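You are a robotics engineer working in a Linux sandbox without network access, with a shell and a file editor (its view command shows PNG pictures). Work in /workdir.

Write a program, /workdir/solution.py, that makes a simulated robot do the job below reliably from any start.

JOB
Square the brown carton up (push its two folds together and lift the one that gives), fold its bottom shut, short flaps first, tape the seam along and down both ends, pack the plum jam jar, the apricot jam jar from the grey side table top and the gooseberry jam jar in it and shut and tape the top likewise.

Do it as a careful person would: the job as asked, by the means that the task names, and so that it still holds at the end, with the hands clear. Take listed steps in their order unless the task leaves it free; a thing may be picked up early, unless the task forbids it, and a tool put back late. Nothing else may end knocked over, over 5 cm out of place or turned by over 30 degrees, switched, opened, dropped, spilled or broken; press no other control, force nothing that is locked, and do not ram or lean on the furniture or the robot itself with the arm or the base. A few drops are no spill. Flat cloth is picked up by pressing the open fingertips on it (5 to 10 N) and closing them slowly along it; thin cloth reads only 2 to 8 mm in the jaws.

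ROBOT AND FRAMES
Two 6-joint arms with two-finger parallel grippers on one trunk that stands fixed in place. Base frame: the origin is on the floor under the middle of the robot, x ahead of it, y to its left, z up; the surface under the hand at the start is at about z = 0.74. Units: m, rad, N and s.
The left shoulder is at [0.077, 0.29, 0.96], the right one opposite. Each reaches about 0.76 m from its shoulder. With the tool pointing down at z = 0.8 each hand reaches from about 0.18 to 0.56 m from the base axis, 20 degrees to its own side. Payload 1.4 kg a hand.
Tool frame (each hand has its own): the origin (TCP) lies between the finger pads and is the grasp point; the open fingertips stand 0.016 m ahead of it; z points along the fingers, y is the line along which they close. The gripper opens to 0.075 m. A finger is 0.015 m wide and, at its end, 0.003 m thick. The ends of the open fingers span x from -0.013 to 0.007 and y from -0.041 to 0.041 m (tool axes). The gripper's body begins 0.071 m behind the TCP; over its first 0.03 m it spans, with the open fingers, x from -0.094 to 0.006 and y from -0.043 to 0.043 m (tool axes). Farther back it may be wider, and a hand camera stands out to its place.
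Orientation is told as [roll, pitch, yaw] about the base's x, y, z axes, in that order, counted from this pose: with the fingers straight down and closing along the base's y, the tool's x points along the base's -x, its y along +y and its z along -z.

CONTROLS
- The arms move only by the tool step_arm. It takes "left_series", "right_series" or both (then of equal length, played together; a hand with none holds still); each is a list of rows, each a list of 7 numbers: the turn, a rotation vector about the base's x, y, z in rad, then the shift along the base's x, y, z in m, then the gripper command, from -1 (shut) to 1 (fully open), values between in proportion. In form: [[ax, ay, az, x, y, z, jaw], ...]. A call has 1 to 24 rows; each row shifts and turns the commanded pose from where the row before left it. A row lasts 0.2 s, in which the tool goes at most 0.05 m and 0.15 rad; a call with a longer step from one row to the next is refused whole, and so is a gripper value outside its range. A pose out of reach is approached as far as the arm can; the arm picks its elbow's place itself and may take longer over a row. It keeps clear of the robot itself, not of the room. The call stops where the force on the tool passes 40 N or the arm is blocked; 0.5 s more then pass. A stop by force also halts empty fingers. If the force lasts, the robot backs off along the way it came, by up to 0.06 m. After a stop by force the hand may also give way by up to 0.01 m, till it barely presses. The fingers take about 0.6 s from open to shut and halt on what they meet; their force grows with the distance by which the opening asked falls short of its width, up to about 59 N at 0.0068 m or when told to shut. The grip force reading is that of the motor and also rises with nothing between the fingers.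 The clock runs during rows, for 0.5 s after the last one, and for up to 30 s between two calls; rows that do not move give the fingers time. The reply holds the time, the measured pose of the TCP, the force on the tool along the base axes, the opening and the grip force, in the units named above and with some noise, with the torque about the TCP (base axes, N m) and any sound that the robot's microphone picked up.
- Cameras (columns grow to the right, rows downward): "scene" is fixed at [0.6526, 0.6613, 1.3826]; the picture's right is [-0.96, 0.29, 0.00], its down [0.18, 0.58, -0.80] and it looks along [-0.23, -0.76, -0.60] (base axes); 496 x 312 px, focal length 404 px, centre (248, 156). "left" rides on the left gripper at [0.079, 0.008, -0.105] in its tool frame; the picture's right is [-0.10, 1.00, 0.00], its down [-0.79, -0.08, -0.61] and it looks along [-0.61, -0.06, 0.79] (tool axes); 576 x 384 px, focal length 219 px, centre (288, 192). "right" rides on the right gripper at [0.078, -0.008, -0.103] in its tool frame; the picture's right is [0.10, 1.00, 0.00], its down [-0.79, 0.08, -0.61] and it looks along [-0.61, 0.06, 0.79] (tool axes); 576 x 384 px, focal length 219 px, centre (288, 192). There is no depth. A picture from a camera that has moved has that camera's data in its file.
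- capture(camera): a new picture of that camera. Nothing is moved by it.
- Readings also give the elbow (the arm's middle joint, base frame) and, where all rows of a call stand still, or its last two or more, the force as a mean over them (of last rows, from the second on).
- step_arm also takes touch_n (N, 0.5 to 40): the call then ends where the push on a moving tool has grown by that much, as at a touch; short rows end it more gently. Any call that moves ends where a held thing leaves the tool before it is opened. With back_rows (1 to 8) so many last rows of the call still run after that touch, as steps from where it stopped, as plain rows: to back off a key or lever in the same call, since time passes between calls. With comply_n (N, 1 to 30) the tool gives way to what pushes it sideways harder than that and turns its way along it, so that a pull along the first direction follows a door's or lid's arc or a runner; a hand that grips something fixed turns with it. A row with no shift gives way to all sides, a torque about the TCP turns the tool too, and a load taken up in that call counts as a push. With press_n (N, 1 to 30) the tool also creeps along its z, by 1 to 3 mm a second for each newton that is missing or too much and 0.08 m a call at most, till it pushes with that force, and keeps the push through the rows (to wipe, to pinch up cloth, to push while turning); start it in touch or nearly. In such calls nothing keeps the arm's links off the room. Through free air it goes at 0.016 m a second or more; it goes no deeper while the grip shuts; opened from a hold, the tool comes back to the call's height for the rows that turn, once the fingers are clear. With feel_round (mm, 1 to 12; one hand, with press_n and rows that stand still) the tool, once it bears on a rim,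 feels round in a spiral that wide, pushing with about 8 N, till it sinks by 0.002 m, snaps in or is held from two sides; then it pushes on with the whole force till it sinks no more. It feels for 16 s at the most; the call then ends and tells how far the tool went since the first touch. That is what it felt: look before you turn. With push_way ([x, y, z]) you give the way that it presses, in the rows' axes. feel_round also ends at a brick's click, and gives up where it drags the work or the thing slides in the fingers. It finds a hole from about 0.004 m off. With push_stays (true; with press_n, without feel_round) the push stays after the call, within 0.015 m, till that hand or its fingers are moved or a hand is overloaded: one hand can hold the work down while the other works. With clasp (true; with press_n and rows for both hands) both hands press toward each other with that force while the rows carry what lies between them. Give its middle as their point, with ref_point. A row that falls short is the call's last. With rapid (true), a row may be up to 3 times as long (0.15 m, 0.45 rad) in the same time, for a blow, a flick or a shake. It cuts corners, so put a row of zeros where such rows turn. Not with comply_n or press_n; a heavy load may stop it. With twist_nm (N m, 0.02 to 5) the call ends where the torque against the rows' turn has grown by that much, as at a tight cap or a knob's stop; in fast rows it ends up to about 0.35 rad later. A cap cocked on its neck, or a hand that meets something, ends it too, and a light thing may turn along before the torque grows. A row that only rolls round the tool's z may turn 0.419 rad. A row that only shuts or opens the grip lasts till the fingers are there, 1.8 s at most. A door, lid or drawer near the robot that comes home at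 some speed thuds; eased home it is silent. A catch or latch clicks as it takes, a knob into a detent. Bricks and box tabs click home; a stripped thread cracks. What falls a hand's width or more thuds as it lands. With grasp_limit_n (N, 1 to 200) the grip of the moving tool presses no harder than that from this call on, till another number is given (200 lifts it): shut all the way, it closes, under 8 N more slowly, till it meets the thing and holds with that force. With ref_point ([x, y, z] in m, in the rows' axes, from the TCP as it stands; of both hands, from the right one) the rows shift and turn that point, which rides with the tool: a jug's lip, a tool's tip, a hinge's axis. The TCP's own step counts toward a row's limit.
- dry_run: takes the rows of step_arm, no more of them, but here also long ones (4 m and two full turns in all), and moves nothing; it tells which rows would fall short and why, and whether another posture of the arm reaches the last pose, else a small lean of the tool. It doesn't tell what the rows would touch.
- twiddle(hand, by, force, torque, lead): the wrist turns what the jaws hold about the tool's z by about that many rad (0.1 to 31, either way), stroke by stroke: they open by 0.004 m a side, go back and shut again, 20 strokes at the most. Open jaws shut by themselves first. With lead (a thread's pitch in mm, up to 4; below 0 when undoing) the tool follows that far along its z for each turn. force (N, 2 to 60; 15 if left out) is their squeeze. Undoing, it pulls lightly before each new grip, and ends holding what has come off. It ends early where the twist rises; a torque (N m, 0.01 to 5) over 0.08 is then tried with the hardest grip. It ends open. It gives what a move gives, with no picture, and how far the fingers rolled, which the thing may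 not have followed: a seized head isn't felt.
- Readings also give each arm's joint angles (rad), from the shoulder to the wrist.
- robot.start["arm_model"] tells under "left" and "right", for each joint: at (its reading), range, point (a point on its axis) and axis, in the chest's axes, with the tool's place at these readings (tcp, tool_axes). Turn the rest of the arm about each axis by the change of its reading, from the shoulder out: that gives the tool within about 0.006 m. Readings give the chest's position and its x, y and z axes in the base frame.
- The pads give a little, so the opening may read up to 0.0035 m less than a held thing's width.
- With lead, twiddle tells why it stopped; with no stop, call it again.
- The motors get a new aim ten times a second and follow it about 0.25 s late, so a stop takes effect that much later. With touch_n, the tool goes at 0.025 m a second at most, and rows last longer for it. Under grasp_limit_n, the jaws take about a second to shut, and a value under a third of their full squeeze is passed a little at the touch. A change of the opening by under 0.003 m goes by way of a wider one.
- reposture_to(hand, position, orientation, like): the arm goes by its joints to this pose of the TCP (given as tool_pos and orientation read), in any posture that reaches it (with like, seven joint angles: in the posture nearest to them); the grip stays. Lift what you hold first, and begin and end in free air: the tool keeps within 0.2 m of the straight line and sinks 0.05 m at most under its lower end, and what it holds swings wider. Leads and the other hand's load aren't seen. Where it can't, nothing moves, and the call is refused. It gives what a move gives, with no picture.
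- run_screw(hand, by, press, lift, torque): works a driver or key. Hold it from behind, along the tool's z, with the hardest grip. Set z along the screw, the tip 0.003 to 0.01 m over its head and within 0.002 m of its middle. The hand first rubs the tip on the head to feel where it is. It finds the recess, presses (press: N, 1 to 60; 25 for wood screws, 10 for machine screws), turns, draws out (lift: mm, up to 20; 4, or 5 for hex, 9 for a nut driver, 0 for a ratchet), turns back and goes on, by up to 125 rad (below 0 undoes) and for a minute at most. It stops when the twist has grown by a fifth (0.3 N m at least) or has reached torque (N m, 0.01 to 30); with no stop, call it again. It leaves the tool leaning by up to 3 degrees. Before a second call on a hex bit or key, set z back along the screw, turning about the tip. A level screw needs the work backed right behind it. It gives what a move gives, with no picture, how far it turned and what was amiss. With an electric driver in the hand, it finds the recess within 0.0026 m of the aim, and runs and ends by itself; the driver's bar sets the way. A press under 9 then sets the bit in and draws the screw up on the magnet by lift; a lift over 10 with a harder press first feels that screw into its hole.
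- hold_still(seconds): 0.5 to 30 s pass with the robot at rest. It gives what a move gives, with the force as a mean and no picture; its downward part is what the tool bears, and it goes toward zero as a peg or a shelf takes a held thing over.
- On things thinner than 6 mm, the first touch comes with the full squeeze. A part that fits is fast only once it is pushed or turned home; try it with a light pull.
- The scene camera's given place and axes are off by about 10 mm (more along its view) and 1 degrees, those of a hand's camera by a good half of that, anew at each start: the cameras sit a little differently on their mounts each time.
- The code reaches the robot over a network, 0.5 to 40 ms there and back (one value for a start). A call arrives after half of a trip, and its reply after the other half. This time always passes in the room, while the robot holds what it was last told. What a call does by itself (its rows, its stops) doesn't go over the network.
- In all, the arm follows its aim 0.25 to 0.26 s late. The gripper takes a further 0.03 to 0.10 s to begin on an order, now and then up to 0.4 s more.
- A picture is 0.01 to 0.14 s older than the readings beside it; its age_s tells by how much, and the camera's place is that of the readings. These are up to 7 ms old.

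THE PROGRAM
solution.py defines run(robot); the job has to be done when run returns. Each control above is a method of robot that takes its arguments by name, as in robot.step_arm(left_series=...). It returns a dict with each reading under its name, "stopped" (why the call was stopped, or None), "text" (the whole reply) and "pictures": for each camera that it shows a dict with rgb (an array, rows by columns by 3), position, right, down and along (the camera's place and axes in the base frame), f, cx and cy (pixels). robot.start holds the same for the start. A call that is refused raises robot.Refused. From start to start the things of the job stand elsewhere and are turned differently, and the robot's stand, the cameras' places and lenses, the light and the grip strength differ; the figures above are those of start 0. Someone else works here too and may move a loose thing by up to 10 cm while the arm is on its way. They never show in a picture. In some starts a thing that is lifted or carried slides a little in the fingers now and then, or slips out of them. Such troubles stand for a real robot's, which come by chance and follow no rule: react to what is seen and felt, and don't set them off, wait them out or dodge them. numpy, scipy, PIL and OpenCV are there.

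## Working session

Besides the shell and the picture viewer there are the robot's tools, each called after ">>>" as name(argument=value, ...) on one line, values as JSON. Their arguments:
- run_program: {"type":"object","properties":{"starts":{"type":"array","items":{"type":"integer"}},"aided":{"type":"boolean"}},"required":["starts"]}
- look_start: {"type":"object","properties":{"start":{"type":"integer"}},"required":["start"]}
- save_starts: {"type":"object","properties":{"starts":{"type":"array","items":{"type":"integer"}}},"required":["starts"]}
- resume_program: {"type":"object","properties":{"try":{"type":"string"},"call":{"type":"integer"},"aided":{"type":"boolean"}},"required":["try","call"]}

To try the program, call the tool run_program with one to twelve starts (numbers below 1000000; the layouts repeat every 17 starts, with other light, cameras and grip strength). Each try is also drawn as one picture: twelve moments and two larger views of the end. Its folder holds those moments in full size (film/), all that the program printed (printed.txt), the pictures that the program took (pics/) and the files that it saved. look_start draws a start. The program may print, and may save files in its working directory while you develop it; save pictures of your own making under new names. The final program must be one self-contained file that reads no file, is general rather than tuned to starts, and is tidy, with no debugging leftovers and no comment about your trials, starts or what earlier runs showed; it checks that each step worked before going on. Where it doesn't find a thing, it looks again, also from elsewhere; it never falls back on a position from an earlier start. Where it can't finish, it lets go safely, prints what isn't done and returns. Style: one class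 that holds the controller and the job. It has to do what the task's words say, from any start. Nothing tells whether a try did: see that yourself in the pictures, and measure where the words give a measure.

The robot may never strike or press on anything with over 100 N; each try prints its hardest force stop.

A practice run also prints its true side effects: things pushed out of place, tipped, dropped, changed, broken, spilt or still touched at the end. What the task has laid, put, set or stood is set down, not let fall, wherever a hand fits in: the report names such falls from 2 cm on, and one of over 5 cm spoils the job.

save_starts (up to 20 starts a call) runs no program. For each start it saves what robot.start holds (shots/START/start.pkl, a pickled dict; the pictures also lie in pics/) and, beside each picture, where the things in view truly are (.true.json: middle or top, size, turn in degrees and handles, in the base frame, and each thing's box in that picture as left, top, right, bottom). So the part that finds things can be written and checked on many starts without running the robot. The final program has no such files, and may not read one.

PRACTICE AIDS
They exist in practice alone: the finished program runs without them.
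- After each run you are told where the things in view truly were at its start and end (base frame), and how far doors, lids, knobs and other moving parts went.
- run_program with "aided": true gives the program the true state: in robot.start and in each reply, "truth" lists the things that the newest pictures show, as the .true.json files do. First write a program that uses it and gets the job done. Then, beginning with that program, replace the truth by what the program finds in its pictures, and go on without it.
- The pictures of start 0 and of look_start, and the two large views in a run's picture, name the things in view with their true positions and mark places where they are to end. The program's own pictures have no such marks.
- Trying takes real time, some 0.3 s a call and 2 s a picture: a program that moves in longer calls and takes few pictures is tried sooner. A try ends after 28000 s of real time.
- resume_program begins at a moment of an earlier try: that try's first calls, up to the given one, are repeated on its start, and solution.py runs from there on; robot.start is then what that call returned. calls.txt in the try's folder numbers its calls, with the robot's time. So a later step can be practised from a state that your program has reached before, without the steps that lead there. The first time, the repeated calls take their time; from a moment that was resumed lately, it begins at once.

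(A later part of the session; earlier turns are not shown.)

>>> run_program(starts=[0,2,3,5,6,10,11,14], aided=true)

```text
start 0: the program ran to its end; ended at 499 s after 269 calls; force stops 0; side effects: none; picture: runs/073_start0/film.png
truly, at the start (base frame, m): brown carton middle [0.425, -0.12, 0.742], turned -135.0 degrees; plum jam jar middle [0.693, 0.174, 0.771], turned -81.0 degrees; brown carton inside top [0.395, -0.09, 0.813], turned -135.0 degrees; apricot jam jar middle [0.568, 0.063, 0.771], turned 64.0 degrees; gooseberry jam jar middle [0.657, -0.061, 0.771], turned 150.0 degrees; brown carton back bottom flap middle [0.267, -0.159, 0.751], turned to 0.0 degrees (shut 90.0, open 0.0); brown carton back wall middle [0.326, -0.218, 0.751], turned to 178.0 degrees (shut 90.0, open 0.0); brown carton front bottom flap middle [0.366, -0.06, 0.742], turned to 0.0 degrees (shut 90.0, open 0.0); brown carton left bottom flap middle [0.39, -0.042, 0.748], turned to 0.0 degrees (shut 90.0, open 0.0); brown carton left wall middle [0.446, -0.099, 0.748], turned to 2.0 degrees (shut 90.0, open 0.0); brown carton back top flap middle [0.385, -0.278, 0.751], turned to 0.0 degrees (shut 90.0, open 0.0); brown carton front top flap middle [0.484, -0.179, 0.742], turned to 0.0 degrees (shut 90.0, open 0.0); brown carton left top flap middle [0.503, -0.155, 0.748], turned to 0.0 degrees (shut 90.0, open 0.0); red tape gun middle [0.247, -0.416, 0.769], turned -40.0 degrees; carton leaflet middle [0.632, -0.392, 0.873], turned -135.0 degrees
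truly, at the end (base frame, m): brown carton middle [0.471, -0.126, 0.742], turned -137.0 degrees; plum jam jar middle [0.693, 0.174, 0.771], turned -81.0 degrees; apricot jam jar middle [0.584, 0.094, 0.771], turned 68.0 degrees; gooseberry jam jar middle [0.669, 0.004, 0.771], turned 154.0 degrees; brown carton back bottom flap middle [0.415, -0.063, 0.885], turned to 0.0 degrees (shut 90.0, open 0.0); brown carton back wall middle [0.473, -0.124, 0.885], turned to 88.8 degrees (shut 90.0, open 0.0); brown carton right top flap middle [0.453, -0.253, 0.814], turned to -0.0 degrees (shut 90.0, open 0.0); brown carton right bottom flap middle [0.343, -0.137, 0.814], turned to -0.0 degrees (shut 90.0, open 0.0); brown carton back top flap middle [0.53, -0.185, 0.885], turned to 0.0 degrees (shut 90.0, open 0.0); brown carton left bottom flap middle [0.491, 0.003, 0.814], turned to 0.4 degrees (shut 90.0, open 0.0); brown carton right wall middle [0.398, -0.195, 0.814], turned to 91.2 degrees (shut 90.0, open 0.0); carton leaflet middle [0.632, -0.392, 0.873], turned -135.0 degrees; brown carton front bottom flap middle [0.413, -0.065, 0.742], turned to -0.1 degrees (shut 90.0, open 0.0); brown carton left wall middle [0.546, -0.055, 0.814], turned to 91.2 degrees (shut 90.0, open 0.0); red tape gun middle [0.226, -0.453, 0.769], turned 27.0 degrees; brown carton front top flap middle [0.528, -0.187, 0.742], turned to 0.0 degrees (shut 90.0, open 0.0)
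truly, parts that move: brown carton back bottom flap turns from 90 (shut) to 0 (open) degrees: 0 at the start, 0 to 0 on the way, 0 at the end; brown carton back wall turns from 90 (shut) to 0 (open) degrees: 178 at the start, 45.5 to 178 on the way, 88.8 at the end; brown carton front bottom flap turns from 90 (shut) to 0 (open) degrees: 0 at the start, -0.1 to 0 on the way, -0.1 at the end; brown carton left bottom flap turns from 90 (shut) to 0 (open) degrees: 0 at the start, 0 to 0.5 on the way, 0.4 at the end; brown carton left wall turns from 90 (shut) to 0 (open) degrees: 2 at the start, 2 to 134.5 on the way, 91.2 at the end; brown carton back top flap turns from 90 (shut) to 0 (open) degrees: 0 at the start, 0 to 0 on the way, 0 at the end; brown carton front top flap turns from 90 (shut) to 0 (open) degrees: 0 at the start, 0 to 0 on the way, 0 at the end; brown carton left top flap turns from 90 (shut) to 0 (open) degrees: 0 at the start, 0 to 0 on the way, 0 at the end

!76 the plum jar is not to be seen @seek<refind_jar<find_things
 calibrated:151 gun:171 placed:216 opened:269 squared:269 cpu 49

start 2: the program ran to its end; ended at 294 s after 163 calls; force stops 0; side effects: none; picture: runs/073_start2/film.png
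truly, at the start (base frame, m): plum jam jar middle [0.383, 0.275, 0.771], turned 109.0 degrees; brown carton inside top [0.395, 0.121, 0.813], turned -103.0 degrees; apricot jam jar middle [0.593, 0.385, 0.771], turned 123.0 degrees; gooseberry jam jar middle [0.34, 0.402, 0.771], turned 23.0 degrees; brown carton back bottom flap middle [0.323, -0.006, 0.751], turned to 0.0 degrees (shut 90.0, open 0.0); brown carton right bottom flap middle [0.32, -0.036, 0.744], turned to -0.0 degrees (shut 90.0, open 0.0); brown carton back wall middle [0.404, -0.025, 0.751], turned to 178.0 degrees (shut 90.0, open 0.0); brown carton right wall middle [0.398, -0.055, 0.744], turned to 2.0 degrees (shut 90.0, open 0.0); brown carton front bottom flap middle [0.355, 0.13, 0.742], turned to 0.0 degrees (shut 90.0, open 0.0); brown carton left bottom flap middle [0.365, 0.158, 0.748], turned to 0.0 degrees (shut 90.0, open 0.0); brown carton back top flap middle [0.486, -0.044, 0.751], turned to 0.0 degrees (shut 90.0, open 0.0); brown carton right top flap middle [0.475, -0.073, 0.744], turned to -0.0 degrees (shut 90.0, open 0.0); brown carton left wall middle [0.443, 0.14, 0.748], turned to 2.0 degrees (shut 90.0, open 0.0); brown carton front top flap middle [0.518, 0.092, 0.742], turned to 0.0 degrees (shut 90.0, open 0.0); brown carton left top flap middle [0.521, 0.122, 0.748], turned to 0.0 degrees (shut 90.0, open 0.0); red tape gun middle [0.439, -0.239, 0.769], turned 8.0 degrees
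truly, at the end (base frame, m): brown carton middle [0.442, 0.111, 0.742], turned -103.0 degrees; plum jam jar middle [0.4, 0.349, 0.771], turned 122.0 degrees; apricot jam jar middle [0.593, 0.385, 0.771], turned 123.0 degrees; gooseberry jam jar middle [0.34, 0.402, 0.771], turned 23.0 degrees; brown carton back bottom flap middle [0.361, 0.134, 0.885], turned to 0.0 degrees (shut 90.0, open 0.0); brown carton right wall middle [0.419, 0.014, 0.814], turned to 91.8 degrees (shut 90.0, open 0.0); brown carton right bottom flap middle [0.341, 0.032, 0.814], turned to -0.0 degrees (shut 90.0, open 0.0); brown carton back wall middle [0.443, 0.115, 0.885], turned to 88.2 degrees (shut 90.0, open 0.0); brown carton right top flap middle [0.497, -0.004, 0.814], turned to -0.0 degrees (shut 90.0, open 0.0); brown carton back top flap middle [0.524, 0.097, 0.885], turned to 0.0 degrees (shut 90.0, open 0.0); brown carton left bottom flap middle [0.387, 0.23, 0.814], turned to 0.4 degrees (shut 90.0, open 0.0); brown carton left wall middle [0.465, 0.212, 0.814], turned to 91.8 degrees (shut 90.0, open 0.0); brown carton front bottom flap middle [0.36, 0.13, 0.742], turned to -0.0 degrees (shut 90.0, open 0.0); red tape gun middle [0.582, -0.273, 0.769], turned 76.0 degrees; brown carton left top flap middle [0.543, 0.194, 0.814], turned to 1.0 degrees (shut 90.0, open 0.0); carton leaflet middle [0.681, 0.099, 0.873], turned -85.0 degrees
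truly, parts that move: brown carton back bottom flap turns from 90 (shut) to 0 (open) degrees: 0 at the start, 0 to 0 on the way, 0 at the end; brown carton right bottom flap turns from 90 (shut) to 0 (open) degrees: -0 at the start, -0 to -0 on the way, -0 at the end; brown carton back wall turns from 90 (shut) to 0 (open) degrees: 178 at the start, 45.2 to 178 on the way, 88.2 at the end; brown carton right wall turns from 90 (shut) to 0 (open) degrees: 2 at the start, 2 to 134.8 on the way, 91.8 at the end; brown carton front bottom flap turns from 90 (shut) to 0 (open) degrees: 0 at the start, -0.1 to 0 on the way, -0 at the end; brown carton left bottom flap turns from 90 (shut) to 0 (open) degrees: 0 at the start, 0 to 0.5 on the way, 0.4 at the end; brown carton back top flap turns from 90 (shut) to 0 (open) degrees: 0 at the start, 0 to 0 on the way, 0 at the end; brown carton right top flap turns from 90 (shut) to 0 (open) degrees: -0 at the start, -0 to -0 on the way, -0 at the end
calibrated:60 gun:94 placed:111 opened:163 squared:163 cpu 32

start 3: the program ran to its end; ended at 431 s after 295 calls; force stops 0; side effects: none; picture: runs/073_start3/film.png
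truly, at the start (base frame, m): brown carton middle [0.428, -0.301, 0.742], turned -135.0 degrees; plum jam jar middle [0.672, -0.165, 0.771], turned -136.0 degrees; brown carton inside top [0.398, -0.271, 0.813], turned -135.0 degrees; apricot jam jar middle [0.735, -0.262, 0.771], turned -2.0 degrees; gooseberry jam jar middle [0.721, -0.091, 0.771], turned 157.0 degrees; brown carton back bottom flap middle [0.27, -0.34, 0.751], turned to 0.0 degrees (shut 90.0, open 0.0); brown carton back wall middle [0.329, -0.399, 0.751], turned to 178.0 degrees (shut 90.0, open 0.0); brown carton right bottom flap middle [0.251, -0.364, 0.744], turned to -0.0 degrees (shut 90.0, open 0.0); brown carton front bottom flap middle [0.369, -0.241, 0.742], turned to 0.0 degrees (shut 90.0, open 0.0); brown carton back top flap middle [0.388, -0.459, 0.751], turned to 0.0 degrees (shut 90.0, open 0.0); brown carton left bottom flap middle [0.393, -0.223, 0.748], turned to 0.0 degrees (shut 90.0, open 0.0); brown carton left wall middle [0.449, -0.279, 0.748], turned to 2.0 degrees (shut 90.0, open 0.0); brown carton front top flap middle [0.487, -0.36, 0.742], turned to 0.0 degrees (shut 90.0, open 0.0); brown carton left top flap middle [0.506, -0.336, 0.748], turned to 0.0 degrees (shut 90.0, open 0.0); red tape gun middle [0.237, -0.617, 0.769], turned -39.0 degrees; carton leaflet middle [0.597, -0.568, 0.873], turned -135.0 degrees
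truly, at the end (base frame, m): brown carton middle [0.428, -0.301, 0.742], turned -135.0 degrees; plum jam jar middle [0.721, -0.108, 0.771], turned 177.0 degrees; apricot jam jar middle [0.661, -0.024, 0.771], turned 19.0 degrees; gooseberry jam jar middle [0.748, -0.065, 0.771], turned 166.0 degrees; brown carton left wall middle [0.449, -0.279, 0.748], turned to 2.0 degrees (shut 90.0, open 0.0); brown carton left top flap middle [0.506, -0.336, 0.748], turned to 0.0 degrees (shut 90.0, open 0.0); brown carton left bottom flap middle [0.393, -0.223, 0.748], turned to 0.0 degrees (shut 90.0, open 0.0); brown carton front bottom flap middle [0.369, -0.241, 0.742], turned to 0.0 degrees (shut 90.0, open 0.0)
truly, parts that move: brown carton back bottom flap turns from 90 (shut) to 0 (open) degrees: 0 at the start, 0 to 0 on the way, 0 at the end; brown carton back wall turns from 90 (shut) to 0 (open) degrees: 178 at the start, 178 to 178 on the way, 178 at the end; brown carton right bottom flap turns from 90 (shut) to 0 (open) degrees: -0 at the start, -0 to -0 on the way, -0 at the end; brown carton front bottom flap turns from 90 (shut) to 0 (open) degrees: 0 at the start, 0 to 0 on the way, 0 at the end; brown carton back top flap turns from 90 (shut) to 0 (open) degrees: 0 at the start, 0 to 0 on the way, 0 at the end; brown carton left bottom flap turns from 90 (shut) to 0 (open) degrees: 0 at the start, 0 to 0 on the way, 0 at the end; brown carton left wall turns from 90 (shut) to 0 (open) degrees: 2 at the start, 2 to 2 on the way, 2 at the end; brown carton front top flap turns from 90 (shut) to 0 (open) degrees: 0 at the start, 0 to 0 on the way, 0 at the end
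FAIL Slipped('the fingers missed the plum jar') persist:1897 square_up:1226 place_flat:1867 clear_jars:1861 persist:1897 <lambda>:1861 clear:1853 move_jar:1724 take_jar:1704 call 290
calibrated:60 gun:79 
!87 the apricot jar has been moved @take_jar<move_jar<clear
 
!117 the fingers missed the plum jar @take_jar<move_jar<clear
 
!131 the fingers missed the plum jar @take_jar<move_jar<clear
 
!145 the fingers missed the plum jar @take_jar<move_jar<clear
 
!159 the fingers missed the plum jar @take_jar<move_jar<clear<clear_jars<place_flat<square_up
 
!179 the fingers missed the plum jar @take_jar<move_jar<clear
 
!193 the fingers missed the plum jar @take_jar<move_jar<clear
 
!207 the fingers missed the plum jar @take_jar<move_jar<clear
 
!221 the fingers missed the plum jar @take_jar<move_jar<clear<clear_jars<place_flat<square_up
 
!241 the fingers missed the plum jar @take_jar<move_jar<clear
 
!257 the fingers missed the plum jar @take_jar<move_jar<clear
 
!272 the fingers missed the plum jar @take_jar<move_jar<clear
 cpu 37

start 5: the program ran to its end; ended at 402 s after 264 calls; force stops 2, the hardest at 40 N; side effects: none; picture: runs/073_start5/film.png
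truly, at the start (base frame, m): brown carton middle [0.315, -0.321, 0.742], turned -133.0 degrees; plum jam jar middle [0.542, -0.253, 0.771], turned -81.0 degrees; brown carton inside top [0.284, -0.292, 0.813], turned -133.0 degrees; apricot jam jar middle [0.47, -0.18, 0.771], turned -118.0 degrees; gooseberry jam jar middle [0.606, -0.074, 0.771], turned -56.0 degrees; brown carton left wall middle [0.335, -0.299, 0.748], turned to 2.0 degrees (shut 90.0, open 0.0); brown carton left top flap middle [0.393, -0.354, 0.748], turned to 0.0 degrees (shut 90.0, open 0.0); brown carton front top flap middle [0.376, -0.379, 0.742], turned to 0.0 degrees (shut 90.0, open 0.0); brown carton back wall middle [0.219, -0.423, 0.751], turned to 178.0 degrees (shut 90.0, open 0.0); brown carton left bottom flap middle [0.277, -0.245, 0.748], turned to 0.0 degrees (shut 90.0, open 0.0); brown carton front bottom flap middle [0.254, -0.264, 0.742], turned to 0.0 degrees (shut 90.0, open 0.0); brown carton back top flap middle [0.28, -0.481, 0.751], turned to 0.0 degrees (shut 90.0, open 0.0); brown carton back bottom flap middle [0.158, -0.366, 0.751], turned to 0.0 degrees (shut 90.0, open 0.0); carton leaflet middle [0.508, -0.559, 0.873], turned -134.0 degrees; red tape gun middle [0.11, -0.567, 0.769], turned -39.0 degrees
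truly, at the end (base frame, m): brown carton middle [0.315, -0.321, 0.742], turned -133.0 degrees; plum jam jar middle [0.56, 0.077, 0.771], turned -44.0 degrees; brown carton inside top [0.284, -0.292, 0.813], turned -133.0 degrees; apricot jam jar middle [0.47, -0.18, 0.771], turned -118.0 degrees; gooseberry jam jar middle [0.667, 0.155, 0.766], turned 144.0 degrees; dish cloth middle [0.558, 0.388, 0.915], its own corners [[0.518, 0.394, 0.901], [0.521, 0.318, 0.902], [0.66, 0.344, 0.901], [0.527, 0.514, 0.901]], 40% lying open; brown carton left wall middle [0.335, -0.299, 0.748], turned to 2.0 degrees (shut 90.0, open 0.0); brown carton left top flap middle [0.393, -0.354, 0.748], turned to 0.0 degrees (shut 90.0, open 0.0); brown carton left bottom flap middle [0.277, -0.245, 0.748], turned to 0.0 degrees (shut 90.0, open 0.0); brown carton front top flap middle [0.376, -0.379, 0.742], turned to 0.0 degrees (shut 90.0, open 0.0); brown carton front bottom flap middle [0.254, -0.264, 0.742], turned to 0.0 degrees (shut 90.0, open 0.0)
truly, parts that move: brown carton left wall turns from 90 (shut) to 0 (open) degrees: 2 at the start, 2 to 2 on the way, 2 at the end; brown carton left top flap turns from 90 (shut) to 0 (open) degrees: 0 at the start, 0 to 0 on the way, 0 at the end; brown carton front top flap turns from 90 (shut) to 0 (open) degrees: 0 at the start, 0 to 0 on the way, 0 at the end; brown carton back wall turns from 90 (shut) to 0 (open) degrees: 178 at the start, 178 to 178 on the way, 178 at the end; brown carton left bottom flap turns from 90 (shut) to 0 (open) degrees: 0 at the start, 0 to 0 on the way, 0 at the end; brown carton front bottom flap turns from 90 (shut) to 0 (open) degrees: 0 at the start, 0 to 0 on the way, 0 at the end; brown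 carton back top flap turns from 90 (shut) to 0 (open) degrees: 0 at the start, 0 to 0 on the way, 0 at the end; brown carton back bottom flap turns from 90 (shut) to 0 (open) degrees: 0 at the start, 0 to 0 on the way, 0 at the end
FAIL Unfinished('a move was cut short: out of reach') persist:1897 square_up:1226 place_flat:1867 clear_jars:1861 persist:1895 recover:1885 withdraw:657 stay:613 play:560 send:36 send:584 call 259
calibrated:59 gun:78 
!113 a move was cut short: stopped in row 4 (left hand): the arm was blocke @stay<release<move_jar<clear
 
!127 a move was cut short: stopped in row 24 (left hand): the arm was block @travel<look_at<seek<refind_jar
 
!144 a move was cut short: stopped in row 3 (left hand): the arm was blocke @travel<look_at<seek<refind_jar
 
!165 a move was cut short: stopped in row 9 (left hand): the arm was blocke @travel<look_at<seek<refind_jar<clear_jars<place_flat<square_up
 
!171 a move was cut short: stopped in row 10 (left hand): the force on the  @travel<look_at<seek<refind_carton
 
!206 the gooseberry jar is not to be seen @seek<refind_jar<take_jar<move_jar<clear
 
!233 the gooseberry jar is not to be seen @seek<refind_jar
 
!257 a move was cut short: stopped in row 5 (left hand): the force on the t @travel<look_at<seek<refind_jar
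 cpu 41

start 6: the program ran to its end; ended at 818 s after 644 calls; force stops 0; side effects: none; picture: runs/073_start6/film.png
truly, at the start (base frame, m): brown carton middle [0.257, -0.168, 0.742], turned -133.0 degrees; plum jam jar middle [0.366, -0.002, 0.771], turned -140.0 degrees; brown carton inside top [0.226, -0.139, 0.813], turned -133.0 degrees; apricot jam jar middle [0.605, -0.09, 0.771], turned -138.0 degrees; gooseberry jam jar middle [0.486, -0.129, 0.771], turned 179.0 degrees; brown carton left bottom flap middle [0.219, -0.091, 0.748], turned to 0.0 degrees (shut 90.0, open 0.0); brown carton back top flap middle [0.223, -0.327, 0.751], turned to 0.0 degrees (shut 90.0, open 0.0); brown carton front top flap middle [0.319, -0.225, 0.742], turned to 0.0 degrees (shut 90.0, open 0.0); brown carton left top flap middle [0.336, -0.2, 0.748], turned to 0.0 degrees (shut 90.0, open 0.0); brown carton front bottom flap middle [0.196, -0.111, 0.742], turned to 0.0 degrees (shut 90.0, open 0.0); brown carton left wall middle [0.278, -0.146, 0.748], turned to 2.0 degrees (shut 90.0, open 0.0); brown carton back wall middle [0.162, -0.27, 0.751], turned to 178.0 degrees (shut 90.0, open 0.0); carton leaflet middle [0.445, -0.421, 0.873], turned -133.0 degrees; brown carton back bottom flap middle [0.101, -0.213, 0.751], turned to 0.0 degrees (shut 90.0, open 0.0); red tape gun middle [0.116, -0.524, 0.769], turned -40.0 degrees; light switch rocker middle [0.519, -0.589, 1.193], turned to 7.0 degrees (shut -7.0, open 7.0)
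truly, at the end (base frame, m): brown carton middle [0.257, -0.168, 0.742], turned -133.0 degrees; plum jam jar middle [0.366, -0.002, 0.771], turned -140.0 degrees; brown carton inside top [0.226, -0.139, 0.813], turned -133.0 degrees; apricot jam jar middle [0.529, 0.144, 0.771], turned -122.0 degrees; gooseberry jam jar middle [0.412, -0.105, 0.771], turned -174.0 degrees; brown carton left top flap middle [0.336, -0.2, 0.748], turned to 0.0 degrees (shut 90.0, open 0.0); brown carton left wall middle [0.278, -0.146, 0.748], turned to 2.0 degrees (shut 90.0, open 0.0); brown carton front top flap middle [0.319, -0.225, 0.742], turned to 0.0 degrees (shut 90.0, open 0.0); brown carton left bottom flap middle [0.219, -0.091, 0.748], turned to 0.0 degrees (shut 90.0, open 0.0); brown carton front bottom flap middle [0.196, -0.111, 0.742], turned to 0.0 degrees (shut 90.0, open 0.0); dish cloth middle [0.522, 0.494, 0.915], its own corners [[0.483, 0.5, 0.901], [0.484, 0.426, 0.903], [0.625, 0.45, 0.901], [0.492, 0.62, 0.901]], 39% lying open; brown carton back top flap middle [0.223, -0.327, 0.751], turned to 0.0 degrees (shut 90.0, open 0.0); carton leaflet middle [0.445, -0.421, 0.873], turned -133.0 degrees; brown carton back wall middle [0.162, -0.27, 0.751], turned to 178.0 degrees (shut 90.0, open 0.0); brown carton back bottom flap middle [0.101, -0.213, 0.751], turned to 0.0 degrees (shut 90.0, open 0.0)
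truly, parts that move: brown carton left bottom flap turns from 90 (shut) to 0 (open) degrees: 0 at the start, 0 to 0 on the way, 0 at the end; brown carton back top flap turns from 90 (shut) to 0 (open) degrees: 0 at the start, 0 to 0 on the way, 0 at the end; brown carton front top flap turns from 90 (shut) to 0 (open) degrees: 0 at the start, 0 to 0 on the way, 0 at the end; brown carton left top flap turns from 90 (shut) to 0 (open) degrees: 0 at the start, 0 to 0 on the way, 0 at the end; brown carton front bottom flap turns from 90 (shut) to 0 (open) degrees: 0 at the start, 0 to 0 on the way, 0 at the end; brown carton left wall turns from 90 (shut) to 0 (open) degrees: 2 at the start, 2 to 2 on the way, 2 at the end; brown carton back wall turns from 90 (shut) to 0 (open) degrees: 178 at the start, 178 to 178 on the way, 178 at the end; brown carton back bottom flap turns from 90 (shut) to 0 (open) degrees: 0 at the start, 0 to 0 on the way, 0 at the end
FAIL Unfinished('the jars could not be cleared away') persist:1897 square_up:1226 place_flat:1867 clear_jars:1862 call 639
calibrated:61 gun:80 
!250 the jars could not be cleared away @clear_jars<place_flat<square_up
 
!442 the jars could not be cleared away @clear_jars<place_flat<square_up
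 cpu 56

start 10: the program ran to its end; ended at 383 s after 231 calls; force stops 0; side effects: none; picture: runs/073_start10/film.png
truly, at the start (base frame, m): brown carton middle [0.428, -0.301, 0.742], turned -135.0 degrees; plum jam jar middle [0.648, -0.273, 0.771], turned 22.0 degrees; brown carton inside top [0.398, -0.271, 0.813], turned -135.0 degrees; apricot jam jar middle [0.618, -0.1, 0.771], turned 148.0 degrees; gooseberry jam jar middle [0.745, -0.19, 0.771], turned -95.0 degrees; brown carton back bottom flap middle [0.27, -0.34, 0.751], turned to 0.0 degrees (shut 90.0, open 0.0); brown carton back wall middle [0.329, -0.399, 0.751], turned to 178.0 degrees (shut 90.0, open 0.0); brown carton right bottom flap middle [0.251, -0.364, 0.744], turned to -0.0 degrees (shut 90.0, open 0.0); brown carton front bottom flap middle [0.369, -0.241, 0.742], turned to 0.0 degrees (shut 90.0, open 0.0); brown carton back top flap middle [0.388, -0.459, 0.751], turned to 0.0 degrees (shut 90.0, open 0.0); brown carton left bottom flap middle [0.393, -0.223, 0.748], turned to 0.0 degrees (shut 90.0, open 0.0); brown carton left wall middle [0.449, -0.279, 0.748], turned to 2.0 degrees (shut 90.0, open 0.0); brown carton front top flap middle [0.487, -0.36, 0.742], turned to 0.0 degrees (shut 90.0, open 0.0); brown carton left top flap middle [0.506, -0.336, 0.748], turned to 0.0 degrees (shut 90.0, open 0.0); red tape gun middle [0.237, -0.617, 0.769], turned -39.0 degrees; carton leaflet middle [0.597, -0.568, 0.873], turned -135.0 degrees
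truly, at the end (base frame, m): brown carton middle [0.476, -0.274, 0.742], turned -136.0 degrees; plum jam jar middle [0.708, -0.132, 0.771], turned 52.0 degrees; brown carton inside top [0.447, -0.243, 0.814], turned -136.0 degrees; apricot jam jar middle [0.614, -0.013, 0.771], turned 156.0 degrees; gooseberry jam jar middle [0.792, -0.21, 0.771], turned -93.0 degrees; brown carton right wall middle [0.403, -0.343, 0.814], turned to 90.6 degrees (shut 90.0, open 0.0); brown carton back bottom flap middle [0.419, -0.212, 0.885], turned to 0.0 degrees (shut 90.0, open 0.0); brown carton right top flap middle [0.458, -0.401, 0.814], turned to -0.0 degrees (shut 90.0, open 0.0); brown carton right bottom flap middle [0.347, -0.286, 0.814], turned to -0.0 degrees (shut 90.0, open 0.0); brown carton back wall middle [0.477, -0.273, 0.885], turned to 89.4 degrees (shut 90.0, open 0.0); brown carton back top flap middle [0.535, -0.333, 0.885], turned to 0.0 degrees (shut 90.0, open 0.0); brown carton left bottom flap middle [0.495, -0.145, 0.814], turned to 0.4 degrees (shut 90.0, open 0.0); red tape gun middle [0.186, -0.648, 0.769], turned 2.0 degrees; brown carton front bottom flap middle [0.418, -0.213, 0.742], turned to -0.0 degrees (shut 90.0, open 0.0); brown carton left wall middle [0.55, -0.203, 0.814], turned to 90.6 degrees (shut 90.0, open 0.0); carton leaflet middle [0.597, -0.568, 0.873], turned -135.0 degrees
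truly, parts that move: brown carton back bottom flap turns from 90 (shut) to 0 (open) degrees: 0 at the start, 0 to 0 on the way, 0 at the end; brown carton back wall turns from 90 (shut) to 0 (open) degrees: 178 at the start, 46.1 to 178 on the way, 89.4 at the end; brown carton right bottom flap turns from 90 (shut) to 0 (open) degrees: -0 at the start, -0 to -0 on the way, -0 at the end; brown carton front bottom flap turns from 90 (shut) to 0 (open) degrees: 0 at the start, -0.1 to 0.2 on the way, -0 at the end; brown carton back top flap turns from 90 (shut) to 0 (open) degrees: 0 at the start, 0 to 0 on the way, 0 at the end; brown carton left bottom flap turns from 90 (shut) to 0 (open) degrees: 0 at the start, 0 to 0.5 on the way, 0.4 at the end; brown carton left wall turns from 90 (shut) to 0 (open) degrees: 2 at the start, 2 to 133.9 on the way, 90.6 at the end; brown carton front top flap turns from 90 (shut) to 0 (open) degrees: 0 at the start, 0 to 0 on the way, 0 at the end
calibrated:61 gun:93 
!98 the gooseberry jar has been moved @take_jar<move_jar<clear
 
!105 the gooseberry jar is out of reach @move_jar<clear
 
!111 the gooseberry jar is out of reach @move_jar<clear
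 
!117 the gooseberry jar is out of reach @move_jar<clear<clear_jars<place_flat<square_up
 placed:179 opened:231 squared:231 cpu 37

start 11: the program ran to its end; ended at 365 s after 201 calls; force stops 0; side effects: jam plum broken; spilled 65 ml or g; jam plum was dropped, not set down; something was spilt; picture: runs/073_start11/film.png
truly, at the start (base frame, m): plum jam jar middle [0.58, 0.004, 0.771], turned -61.0 degrees; brown carton inside top [0.428, -0.1, 0.813], turned -158.0 degrees; apricot jam jar middle [0.694, 0.144, 0.771], turned -174.0 degrees; gooseberry jam jar middle [0.541, 0.09, 0.771], turned -60.0 degrees; brown carton back bottom flap middle [0.282, -0.114, 0.751], turned to 0.0 degrees (shut 90.0, open 0.0); brown carton back wall middle [0.313, -0.192, 0.751], turned to 178.0 degrees (shut 90.0, open 0.0); brown carton right bottom flap middle [0.256, -0.128, 0.744], turned to -0.0 degrees (shut 90.0, open 0.0); brown carton front bottom flap middle [0.412, -0.062, 0.742], turned to 0.0 degrees (shut 90.0, open 0.0); brown carton back top flap middle [0.344, -0.269, 0.751], turned to 0.0 degrees (shut 90.0, open 0.0); brown carton left bottom flap middle [0.441, -0.054, 0.748], turned to 0.0 degrees (shut 90.0, open 0.0); brown carton left wall middle [0.471, -0.128, 0.748], turned to 2.0 degrees (shut 90.0, open 0.0); brown carton front top flap middle [0.474, -0.217, 0.742], turned to 0.0 degrees (shut 90.0, open 0.0); brown carton left top flap middle [0.501, -0.202, 0.748], turned to 0.0 degrees (shut 90.0, open 0.0); red tape gun middle [0.257, -0.435, 0.769], turned -45.0 degrees; carton leaflet middle [0.67, -0.292, 0.873], turned -131.0 degrees
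truly, at the end (base frame, m): brown carton middle [0.532, -0.035, 0.742], turned -155.0 degrees; plum jam jar middle [6.894, 4.985, -59.969], turned -37.0 degrees; apricot jam jar middle [0.694, 0.144, 0.771], turned -174.0 degrees; gooseberry jam jar middle [0.596, 0.178, 0.766], turned -5.0 degrees; brown carton back top flap middle [0.57, -0.11, 0.885], turned to 0.0 degrees (shut 90.0, open 0.0); brown carton right top flap middle [0.475, -0.151, 0.813], turned to -0.0 degrees (shut 90.0, open 0.0); brown carton back wall middle [0.535, -0.034, 0.885], turned to 89.0 degrees (shut 90.0, open 0.0); brown carton right wall middle [0.441, -0.078, 0.814], turned to 91.0 degrees (shut 90.0, open 0.0); brown carton back bottom flap middle [0.499, 0.041, 0.886], turned to 0.0 degrees (shut 90.0, open 0.0); brown carton right bottom flap middle [0.407, -0.006, 0.814], turned to -0.0 degrees (shut 90.0, open 0.0); brown carton front top flap middle [0.568, -0.111, 0.742], turned to 0.0 degrees (shut 90.0, open 0.0); brown carton left top flap middle [0.66, -0.064, 0.814], turned to 0.0 degrees (shut 90.0, open 0.0); carton leaflet middle [0.67, -0.292, 0.873], turned -131.0 degrees; brown carton left wall middle [0.626, 0.008, 0.814], turned to 91.0 degrees (shut 90.0, open 0.0); brown carton front bottom flap middle [0.497, 0.04, 0.742], turned to -0.1 degrees (shut 90.0, open 0.0); brown carton left bottom flap middle [0.592, 0.081, 0.814], turned to 0.4 degrees (shut 90.0, open 0.0)
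truly, parts that move: brown carton back bottom flap turns from 90 (shut) to 0 (open) degrees: 0 at the start, 0 to 0 on the way, 0 at the end; brown carton back wall turns from 90 (shut) to 0 (open) degrees: 178 at the start, 45.4 to 178 on the way, 89 at the end; brown carton right bottom flap turns from 90 (shut) to 0 (open) degrees: -0 at the start, -0 to -0 on the way, -0 at the end; brown carton front bottom flap turns from 90 (shut) to 0 (open) degrees: 0 at the start, -0.1 to 0.1 on the way, -0.1 at the end; brown carton back top flap turns from 90 (shut) to 0 (open) degrees: 0 at the start, 0 to 0 on the way, 0 at the end; brown carton left bottom flap turns from 90 (shut) to 0 (open) degrees: 0 at the start, 0 to 0.5 on the way, 0.4 at the end; brown carton left wall turns from 90 (shut) to 0 (open) degrees: 2 at the start, 2 to 134.6 on the way, 91 at the end; brown carton front top flap turns from 90 (shut) to 0 (open) degrees: 0 at the start, 0 to 0.1 on the way, 0 at the end
calibrated:63 gun:82 placed:148 opened:201 squared:201 cpu 34

start 14: the program ran to its end; ended at 316 s after 175 calls; force stops 0; side effects: none; picture: runs/073_start14/film.png
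truly, at the start (base frame, m): brown carton middle [0.428, -0.23, 0.742], turned -135.0 degrees; plum jam jar middle [0.648, 0.025, 0.771], turned -31.0 degrees; brown carton inside top [0.398, -0.2, 0.813], turned -135.0 degrees; apricot jam jar middle [0.463, -0.077, 0.771], turned 134.0 degrees; gooseberry jam jar middle [0.737, -0.074, 0.771], turned -44.0 degrees; brown carton back wall middle [0.329, -0.329, 0.751], turned to 178.0 degrees (shut 90.0, open 0.0); brown carton back bottom flap middle [0.27, -0.269, 0.751], turned to 0.0 degrees (shut 90.0, open 0.0); brown carton right bottom flap middle [0.251, -0.294, 0.744], turned to -0.0 degrees (shut 90.0, open 0.0); brown carton back top flap middle [0.388, -0.388, 0.751], turned to 0.0 degrees (shut 90.0, open 0.0); brown carton front bottom flap middle [0.369, -0.171, 0.742], turned to 0.0 degrees (shut 90.0, open 0.0); brown carton left wall middle [0.449, -0.209, 0.748], turned to 2.0 degrees (shut 90.0, open 0.0); brown carton left bottom flap middle [0.393, -0.152, 0.748], turned to 0.0 degrees (shut 90.0, open 0.0); brown carton front top flap middle [0.487, -0.289, 0.742], turned to 0.0 degrees (shut 90.0, open 0.0); brown carton left top flap middle [0.506, -0.265, 0.748], turned to 0.0 degrees (shut 90.0, open 0.0); red tape gun middle [0.237, -0.546, 0.769], turned -39.0 degrees; carton leaflet middle [0.597, -0.498, 0.873], turned -135.0 degrees
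truly, at the end (base frame, m): brown carton middle [0.472, -0.218, 0.742], turned -134.0 degrees; plum jam jar middle [0.648, 0.025, 0.771], turned -31.0 degrees; brown carton inside top [0.442, -0.188, 0.814], turned -134.0 degrees; apricot jam jar middle [0.141, -0.496, 0.771], turned -18.0 degrees; gooseberry jam jar middle [0.737, -0.074, 0.771], turned -44.0 degrees; brown carton back bottom flap middle [0.414, -0.157, 0.885], turned to 0.0 degrees (shut 90.0, open 0.0); brown carton left bottom flap middle [0.487, -0.088, 0.814], turned to 0.3 degrees (shut 90.0, open 0.0); brown carton back wall middle [0.474, -0.215, 0.885], turned to 88.7 degrees (shut 90.0, open 0.0); brown carton right wall middle [0.402, -0.289, 0.814], turned to 91.3 degrees (shut 90.0, open 0.0); brown carton back top flap middle [0.534, -0.274, 0.885], turned to 0.0 degrees (shut 90.0, open 0.0); brown carton right top flap middle [0.459, -0.345, 0.814], turned to -0.0 degrees (shut 90.0, open 0.0); brown carton right bottom flap middle [0.345, -0.233, 0.814], turned to -0.0 degrees (shut 90.0, open 0.0); brown carton left wall middle [0.544, -0.144, 0.814], turned to 91.3 degrees (shut 90.0, open 0.0); brown carton front bottom flap middle [0.412, -0.159, 0.742], turned to -0.1 degrees (shut 90.0, open 0.0); carton leaflet middle [0.597, -0.498, 0.873], turned -135.0 degrees; brown carton left top flap middle [0.601, -0.2, 0.814], turned to 0.0 degrees (shut 90.0, open 0.0)
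truly, parts that move: brown carton back wall turns from 90 (shut) to 0 (open) degrees: 178 at the start, 45.6 to 178 on the way, 88.7 at the end; brown carton back bottom flap turns from 90 (shut) to 0 (open) degrees: 0 at the start, 0 to 0 on the way, 0 at the end; brown carton right bottom flap turns from 90 (shut) to 0 (open) degrees: -0 at the start, -0 to -0 on the way, -0 at the end; brown carton back top flap turns from 90 (shut) to 0 (open) degrees: 0 at the start, 0 to 0 on the way, 0 at the end; brown carton front bottom flap turns from 90 (shut) to 0 (open) degrees: 0 at the start, -0.1 to 0 on the way, -0.1 at the end; brown carton left wall turns from 90 (shut) to 0 (open) degrees: 2 at the start, 2 to 134.4 on the way, 91.3 at the end; brown carton left bottom flap turns from 90 (shut) to 0 (open) degrees: 0 at the start, 0 to 0.5 on the way, 0.3 at the end; brown carton front top flap turns from 90 (shut) to 0 (open) degrees: 0 at the start, 0 to 0 on the way, 0 at the end
calibrated:62 gun:81 placed:121 opened:175 squared:175 cpu 32
```

```bash
cd /workdir; for n in 0 11; do echo == $n; grep -v "^\[[0-9]*\] |\|slid\|truth\|feel\|sunk" runs/073_start$n/log.txt | cut -c1-150 | head -62; done
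```

```text
== 0
spot flat 0.98 -0.74
spot leaflet 1.44
     leaflet err (-28,-5,0) 0.6
gauge (-0.7,9.9,0.0) (0,0,16)
calib (117,78,106,81,109,148,100,142) (103,127,87,101,153,81,97,104)
spot leaflet 3.30
     leaflet err (-53,75,0) -14.3
[55]      gun True (0.82,0.77) err(14,-24,0) 11.4 tilt 0
[55]      jar plum False (0.00,0.00)
[55]      jar plum False (0.00,0.00)
[57]      jar plum False (0.00,0.00)
[63]      jar plum False (0.00,0.00)
[66]      jar plum False (0.00,0.00)
[69]      jar plum False (0.00,0.00)
[70]      jar plum False (0.00,0.00)
[73]      jar plum False (0.00,0.00)
[76]      jar plum False (0.00,0.00)
Trying again: the plum jar is not to be seen.
!76 the plum jar is not to be seen @seek<refind_jar<find_things
     lw:2 | F (0,0,0) -135.0 0 
spot flat 0.93 -0.70
spot leaflet 0.62
     leaflet err (-75,6,0) 1.9
spot flat 0.99 -0.69
spot leaflet 1.45
     leaflet err (-19,5,0) -1.0
gauge (-2.1,9.7,0.0) (0,0,15)
calib (84,122,156,73,90,123,139,89) (146,104,119,107,116,144,108,104)
spot leaflet 6.42
     leaflet err (-2,-3,0) 0.9
[147]      gun True (0.95,0.95) err(7,1,0) -2.2 tilt 0
[147]      jar plum True (4.23,0.27) err(2,5,-1) tilt 0 
[147]      jar apricot True (5.62,0.30) err(-1,1,-1) tilt 0 
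[147]      jar gooseberry True (4.53,0.30) err(0,1,-1) tilt 0 
[150]      gun True (0.98,0.96) err(4,-1,0) 1.3 tilt 0
CK calibrated call 151 t 296 cpu 42
station 29.000000000000004 (0.427,-0.096,0.740) inside 0.022 room 0.079
[154]      gun True (0.98,0.96) err(5,-2,0) 0.5 tilt 0
drag gun right (-0.030,0.000,0.000) 1.20 score 1.60
     confirm the tape gun right 10922 0.00
[170]      gun True (0.98,0.88) err(0,3,0) 1.7 tilt 0
CK gun call 171 t 330 cpu 44
move gooseberry right 0.9 (0.654,-0.047,0.739) (0.668,0.019,0.740) 3.09
[175]      jar gooseberry True (1.00,0.42) err(-2,1,-3) tilt 0 
move apricot left 0.4 (0.562,0.076,0.739) (0.578,0.105,0.740) 3.73
[190]      jar apricot True (1.00,0.42) err(-4,-1,-3) tilt 0 
drag carton right (0.058,0.000,0.000) 0.00 score 1.60
     confirm the carton right 91353 0.01
     fit 0.969
[215]      carton True moved (-11,0,0) y (0.69,-0.72,0.00) open 2.0 
CK placed call 216 t 406 cpu 47
pin 0.0 0.55
hook -1.1102230246251565e-16 0.35 0.01
     confirm the carton right 54822 0.00
     confirm the carton left 45488 0.02
     fit 0.964
[268]      carton True moved (7,-2,0) y (0.70,-0.72,0.00) open 92.0 
CK opened call 269 t 499 cpu 49
CK squared call 269 t 499 cpu 49

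!76 the plum jar is not to be seen @seek<refind_jar<find_things
 calibrated:151 gun:171 placed:216 opened:269 squared:269 cpu 49
== 11
spot flat 0.83 -0.86
spot leaflet 1.03
     leaflet err (-7,-28,0) 3.5
gauge (-14.2,-3.4,0.0) (0,0,-7)
calib (110,93,56,64,66,117,119,96) (56,120,105,114,81,108,100,107)
spot leaflet 3.37
     leaflet err (17,27,0) 8.7
[59]      gun False (0.80,0.71) err(-72,96,0) 48.6 tilt 0
[59]      gun True (0.96,0.86) err(31,41,0) -5.3 tilt 0
[59]      jar plum False (0.56,0.24)
[59]      jar plum True (2.00,0.30) err(12,20,0) tilt 0 
[59]      jar apricot False (0.00,0.00)
[59]      jar apricot True (2.00,0.30) err(8,14,2) tilt 0 
[59]      jar gooseberry False (1.05,0.30)
[59]      jar gooseberry True (2.00,0.30) err(16,17,1) tilt 0 
[62]      gun True (0.98,0.97) err(5,-1,0) -0.2 tilt 0
CK calibrated call 63 t 133 cpu 25
station 29.000000000000004 (0.427,-0.096,0.740) inside 0.124 room 0.072
[66]      gun True (0.98,0.97) err(2,-1,0) 0.9 tilt 0
drag gun right (0.000,0.000,0.000) 1.05 score 1.60
     confirm the tape gun right 12603 0.00
[81]      gun True (0.98,0.90) err(5,1,0) 0.7 tilt 0
CK gun call 82 t 163 cpu 27
move plum left 0.7 (0.579,0.020,0.740) (0.491,0.201,0.740) 3.14
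[86]      jar plum True (1.00,0.30) err(-3,2,-2) tilt 0 
[89]      jar plum True (1.00,0.42) err(-2,-3,-3) tilt 0 
   [97] heard: crash
move gooseberry left 0.4 (0.545,0.103,0.741) (0.594,0.225,0.740) 3.44
[102]      jar gooseberry True (0.88,0.42) err(0,-3,-3) tilt 0 
[105]      jar gooseberry True (1.00,0.42) err(0,1,-1) tilt 0 
drag carton left (0.105,0.136,0.000) 0.00 score 1.23
     confirm the carton left 79828 0.02
     fit 0.973
[131]      carton True moved (-23,-45,0) y (0.42,-0.91,0.00) open 2.0 
drag carton left (0.024,0.037,0.000) 0.00 score 1.23
     confirm the carton left 77568 0.03
     fit 0.971
[147]      carton True moved (-7,-12,0) y (0.43,-0.90,0.00) open 2.0 
CK placed call 148 t 270 cpu 32
pin 0.0 0.55
hook -1.1102230246251565e-16 0.39999999999999997 -0.02
     confirm the carton right 49293 0.00
     confirm the carton left 47345 0.01
     fit 0.964
[200]      carton True moved (3,-4,0) y (0.41,-0.91,0.00) open 91.1 
CK opened call 201 t 365 cpu 34
CK squared call 201 t 365 cpu 34
calibrated:63 gun:82 placed:148 opened:201 squared:201 cpu 34
```

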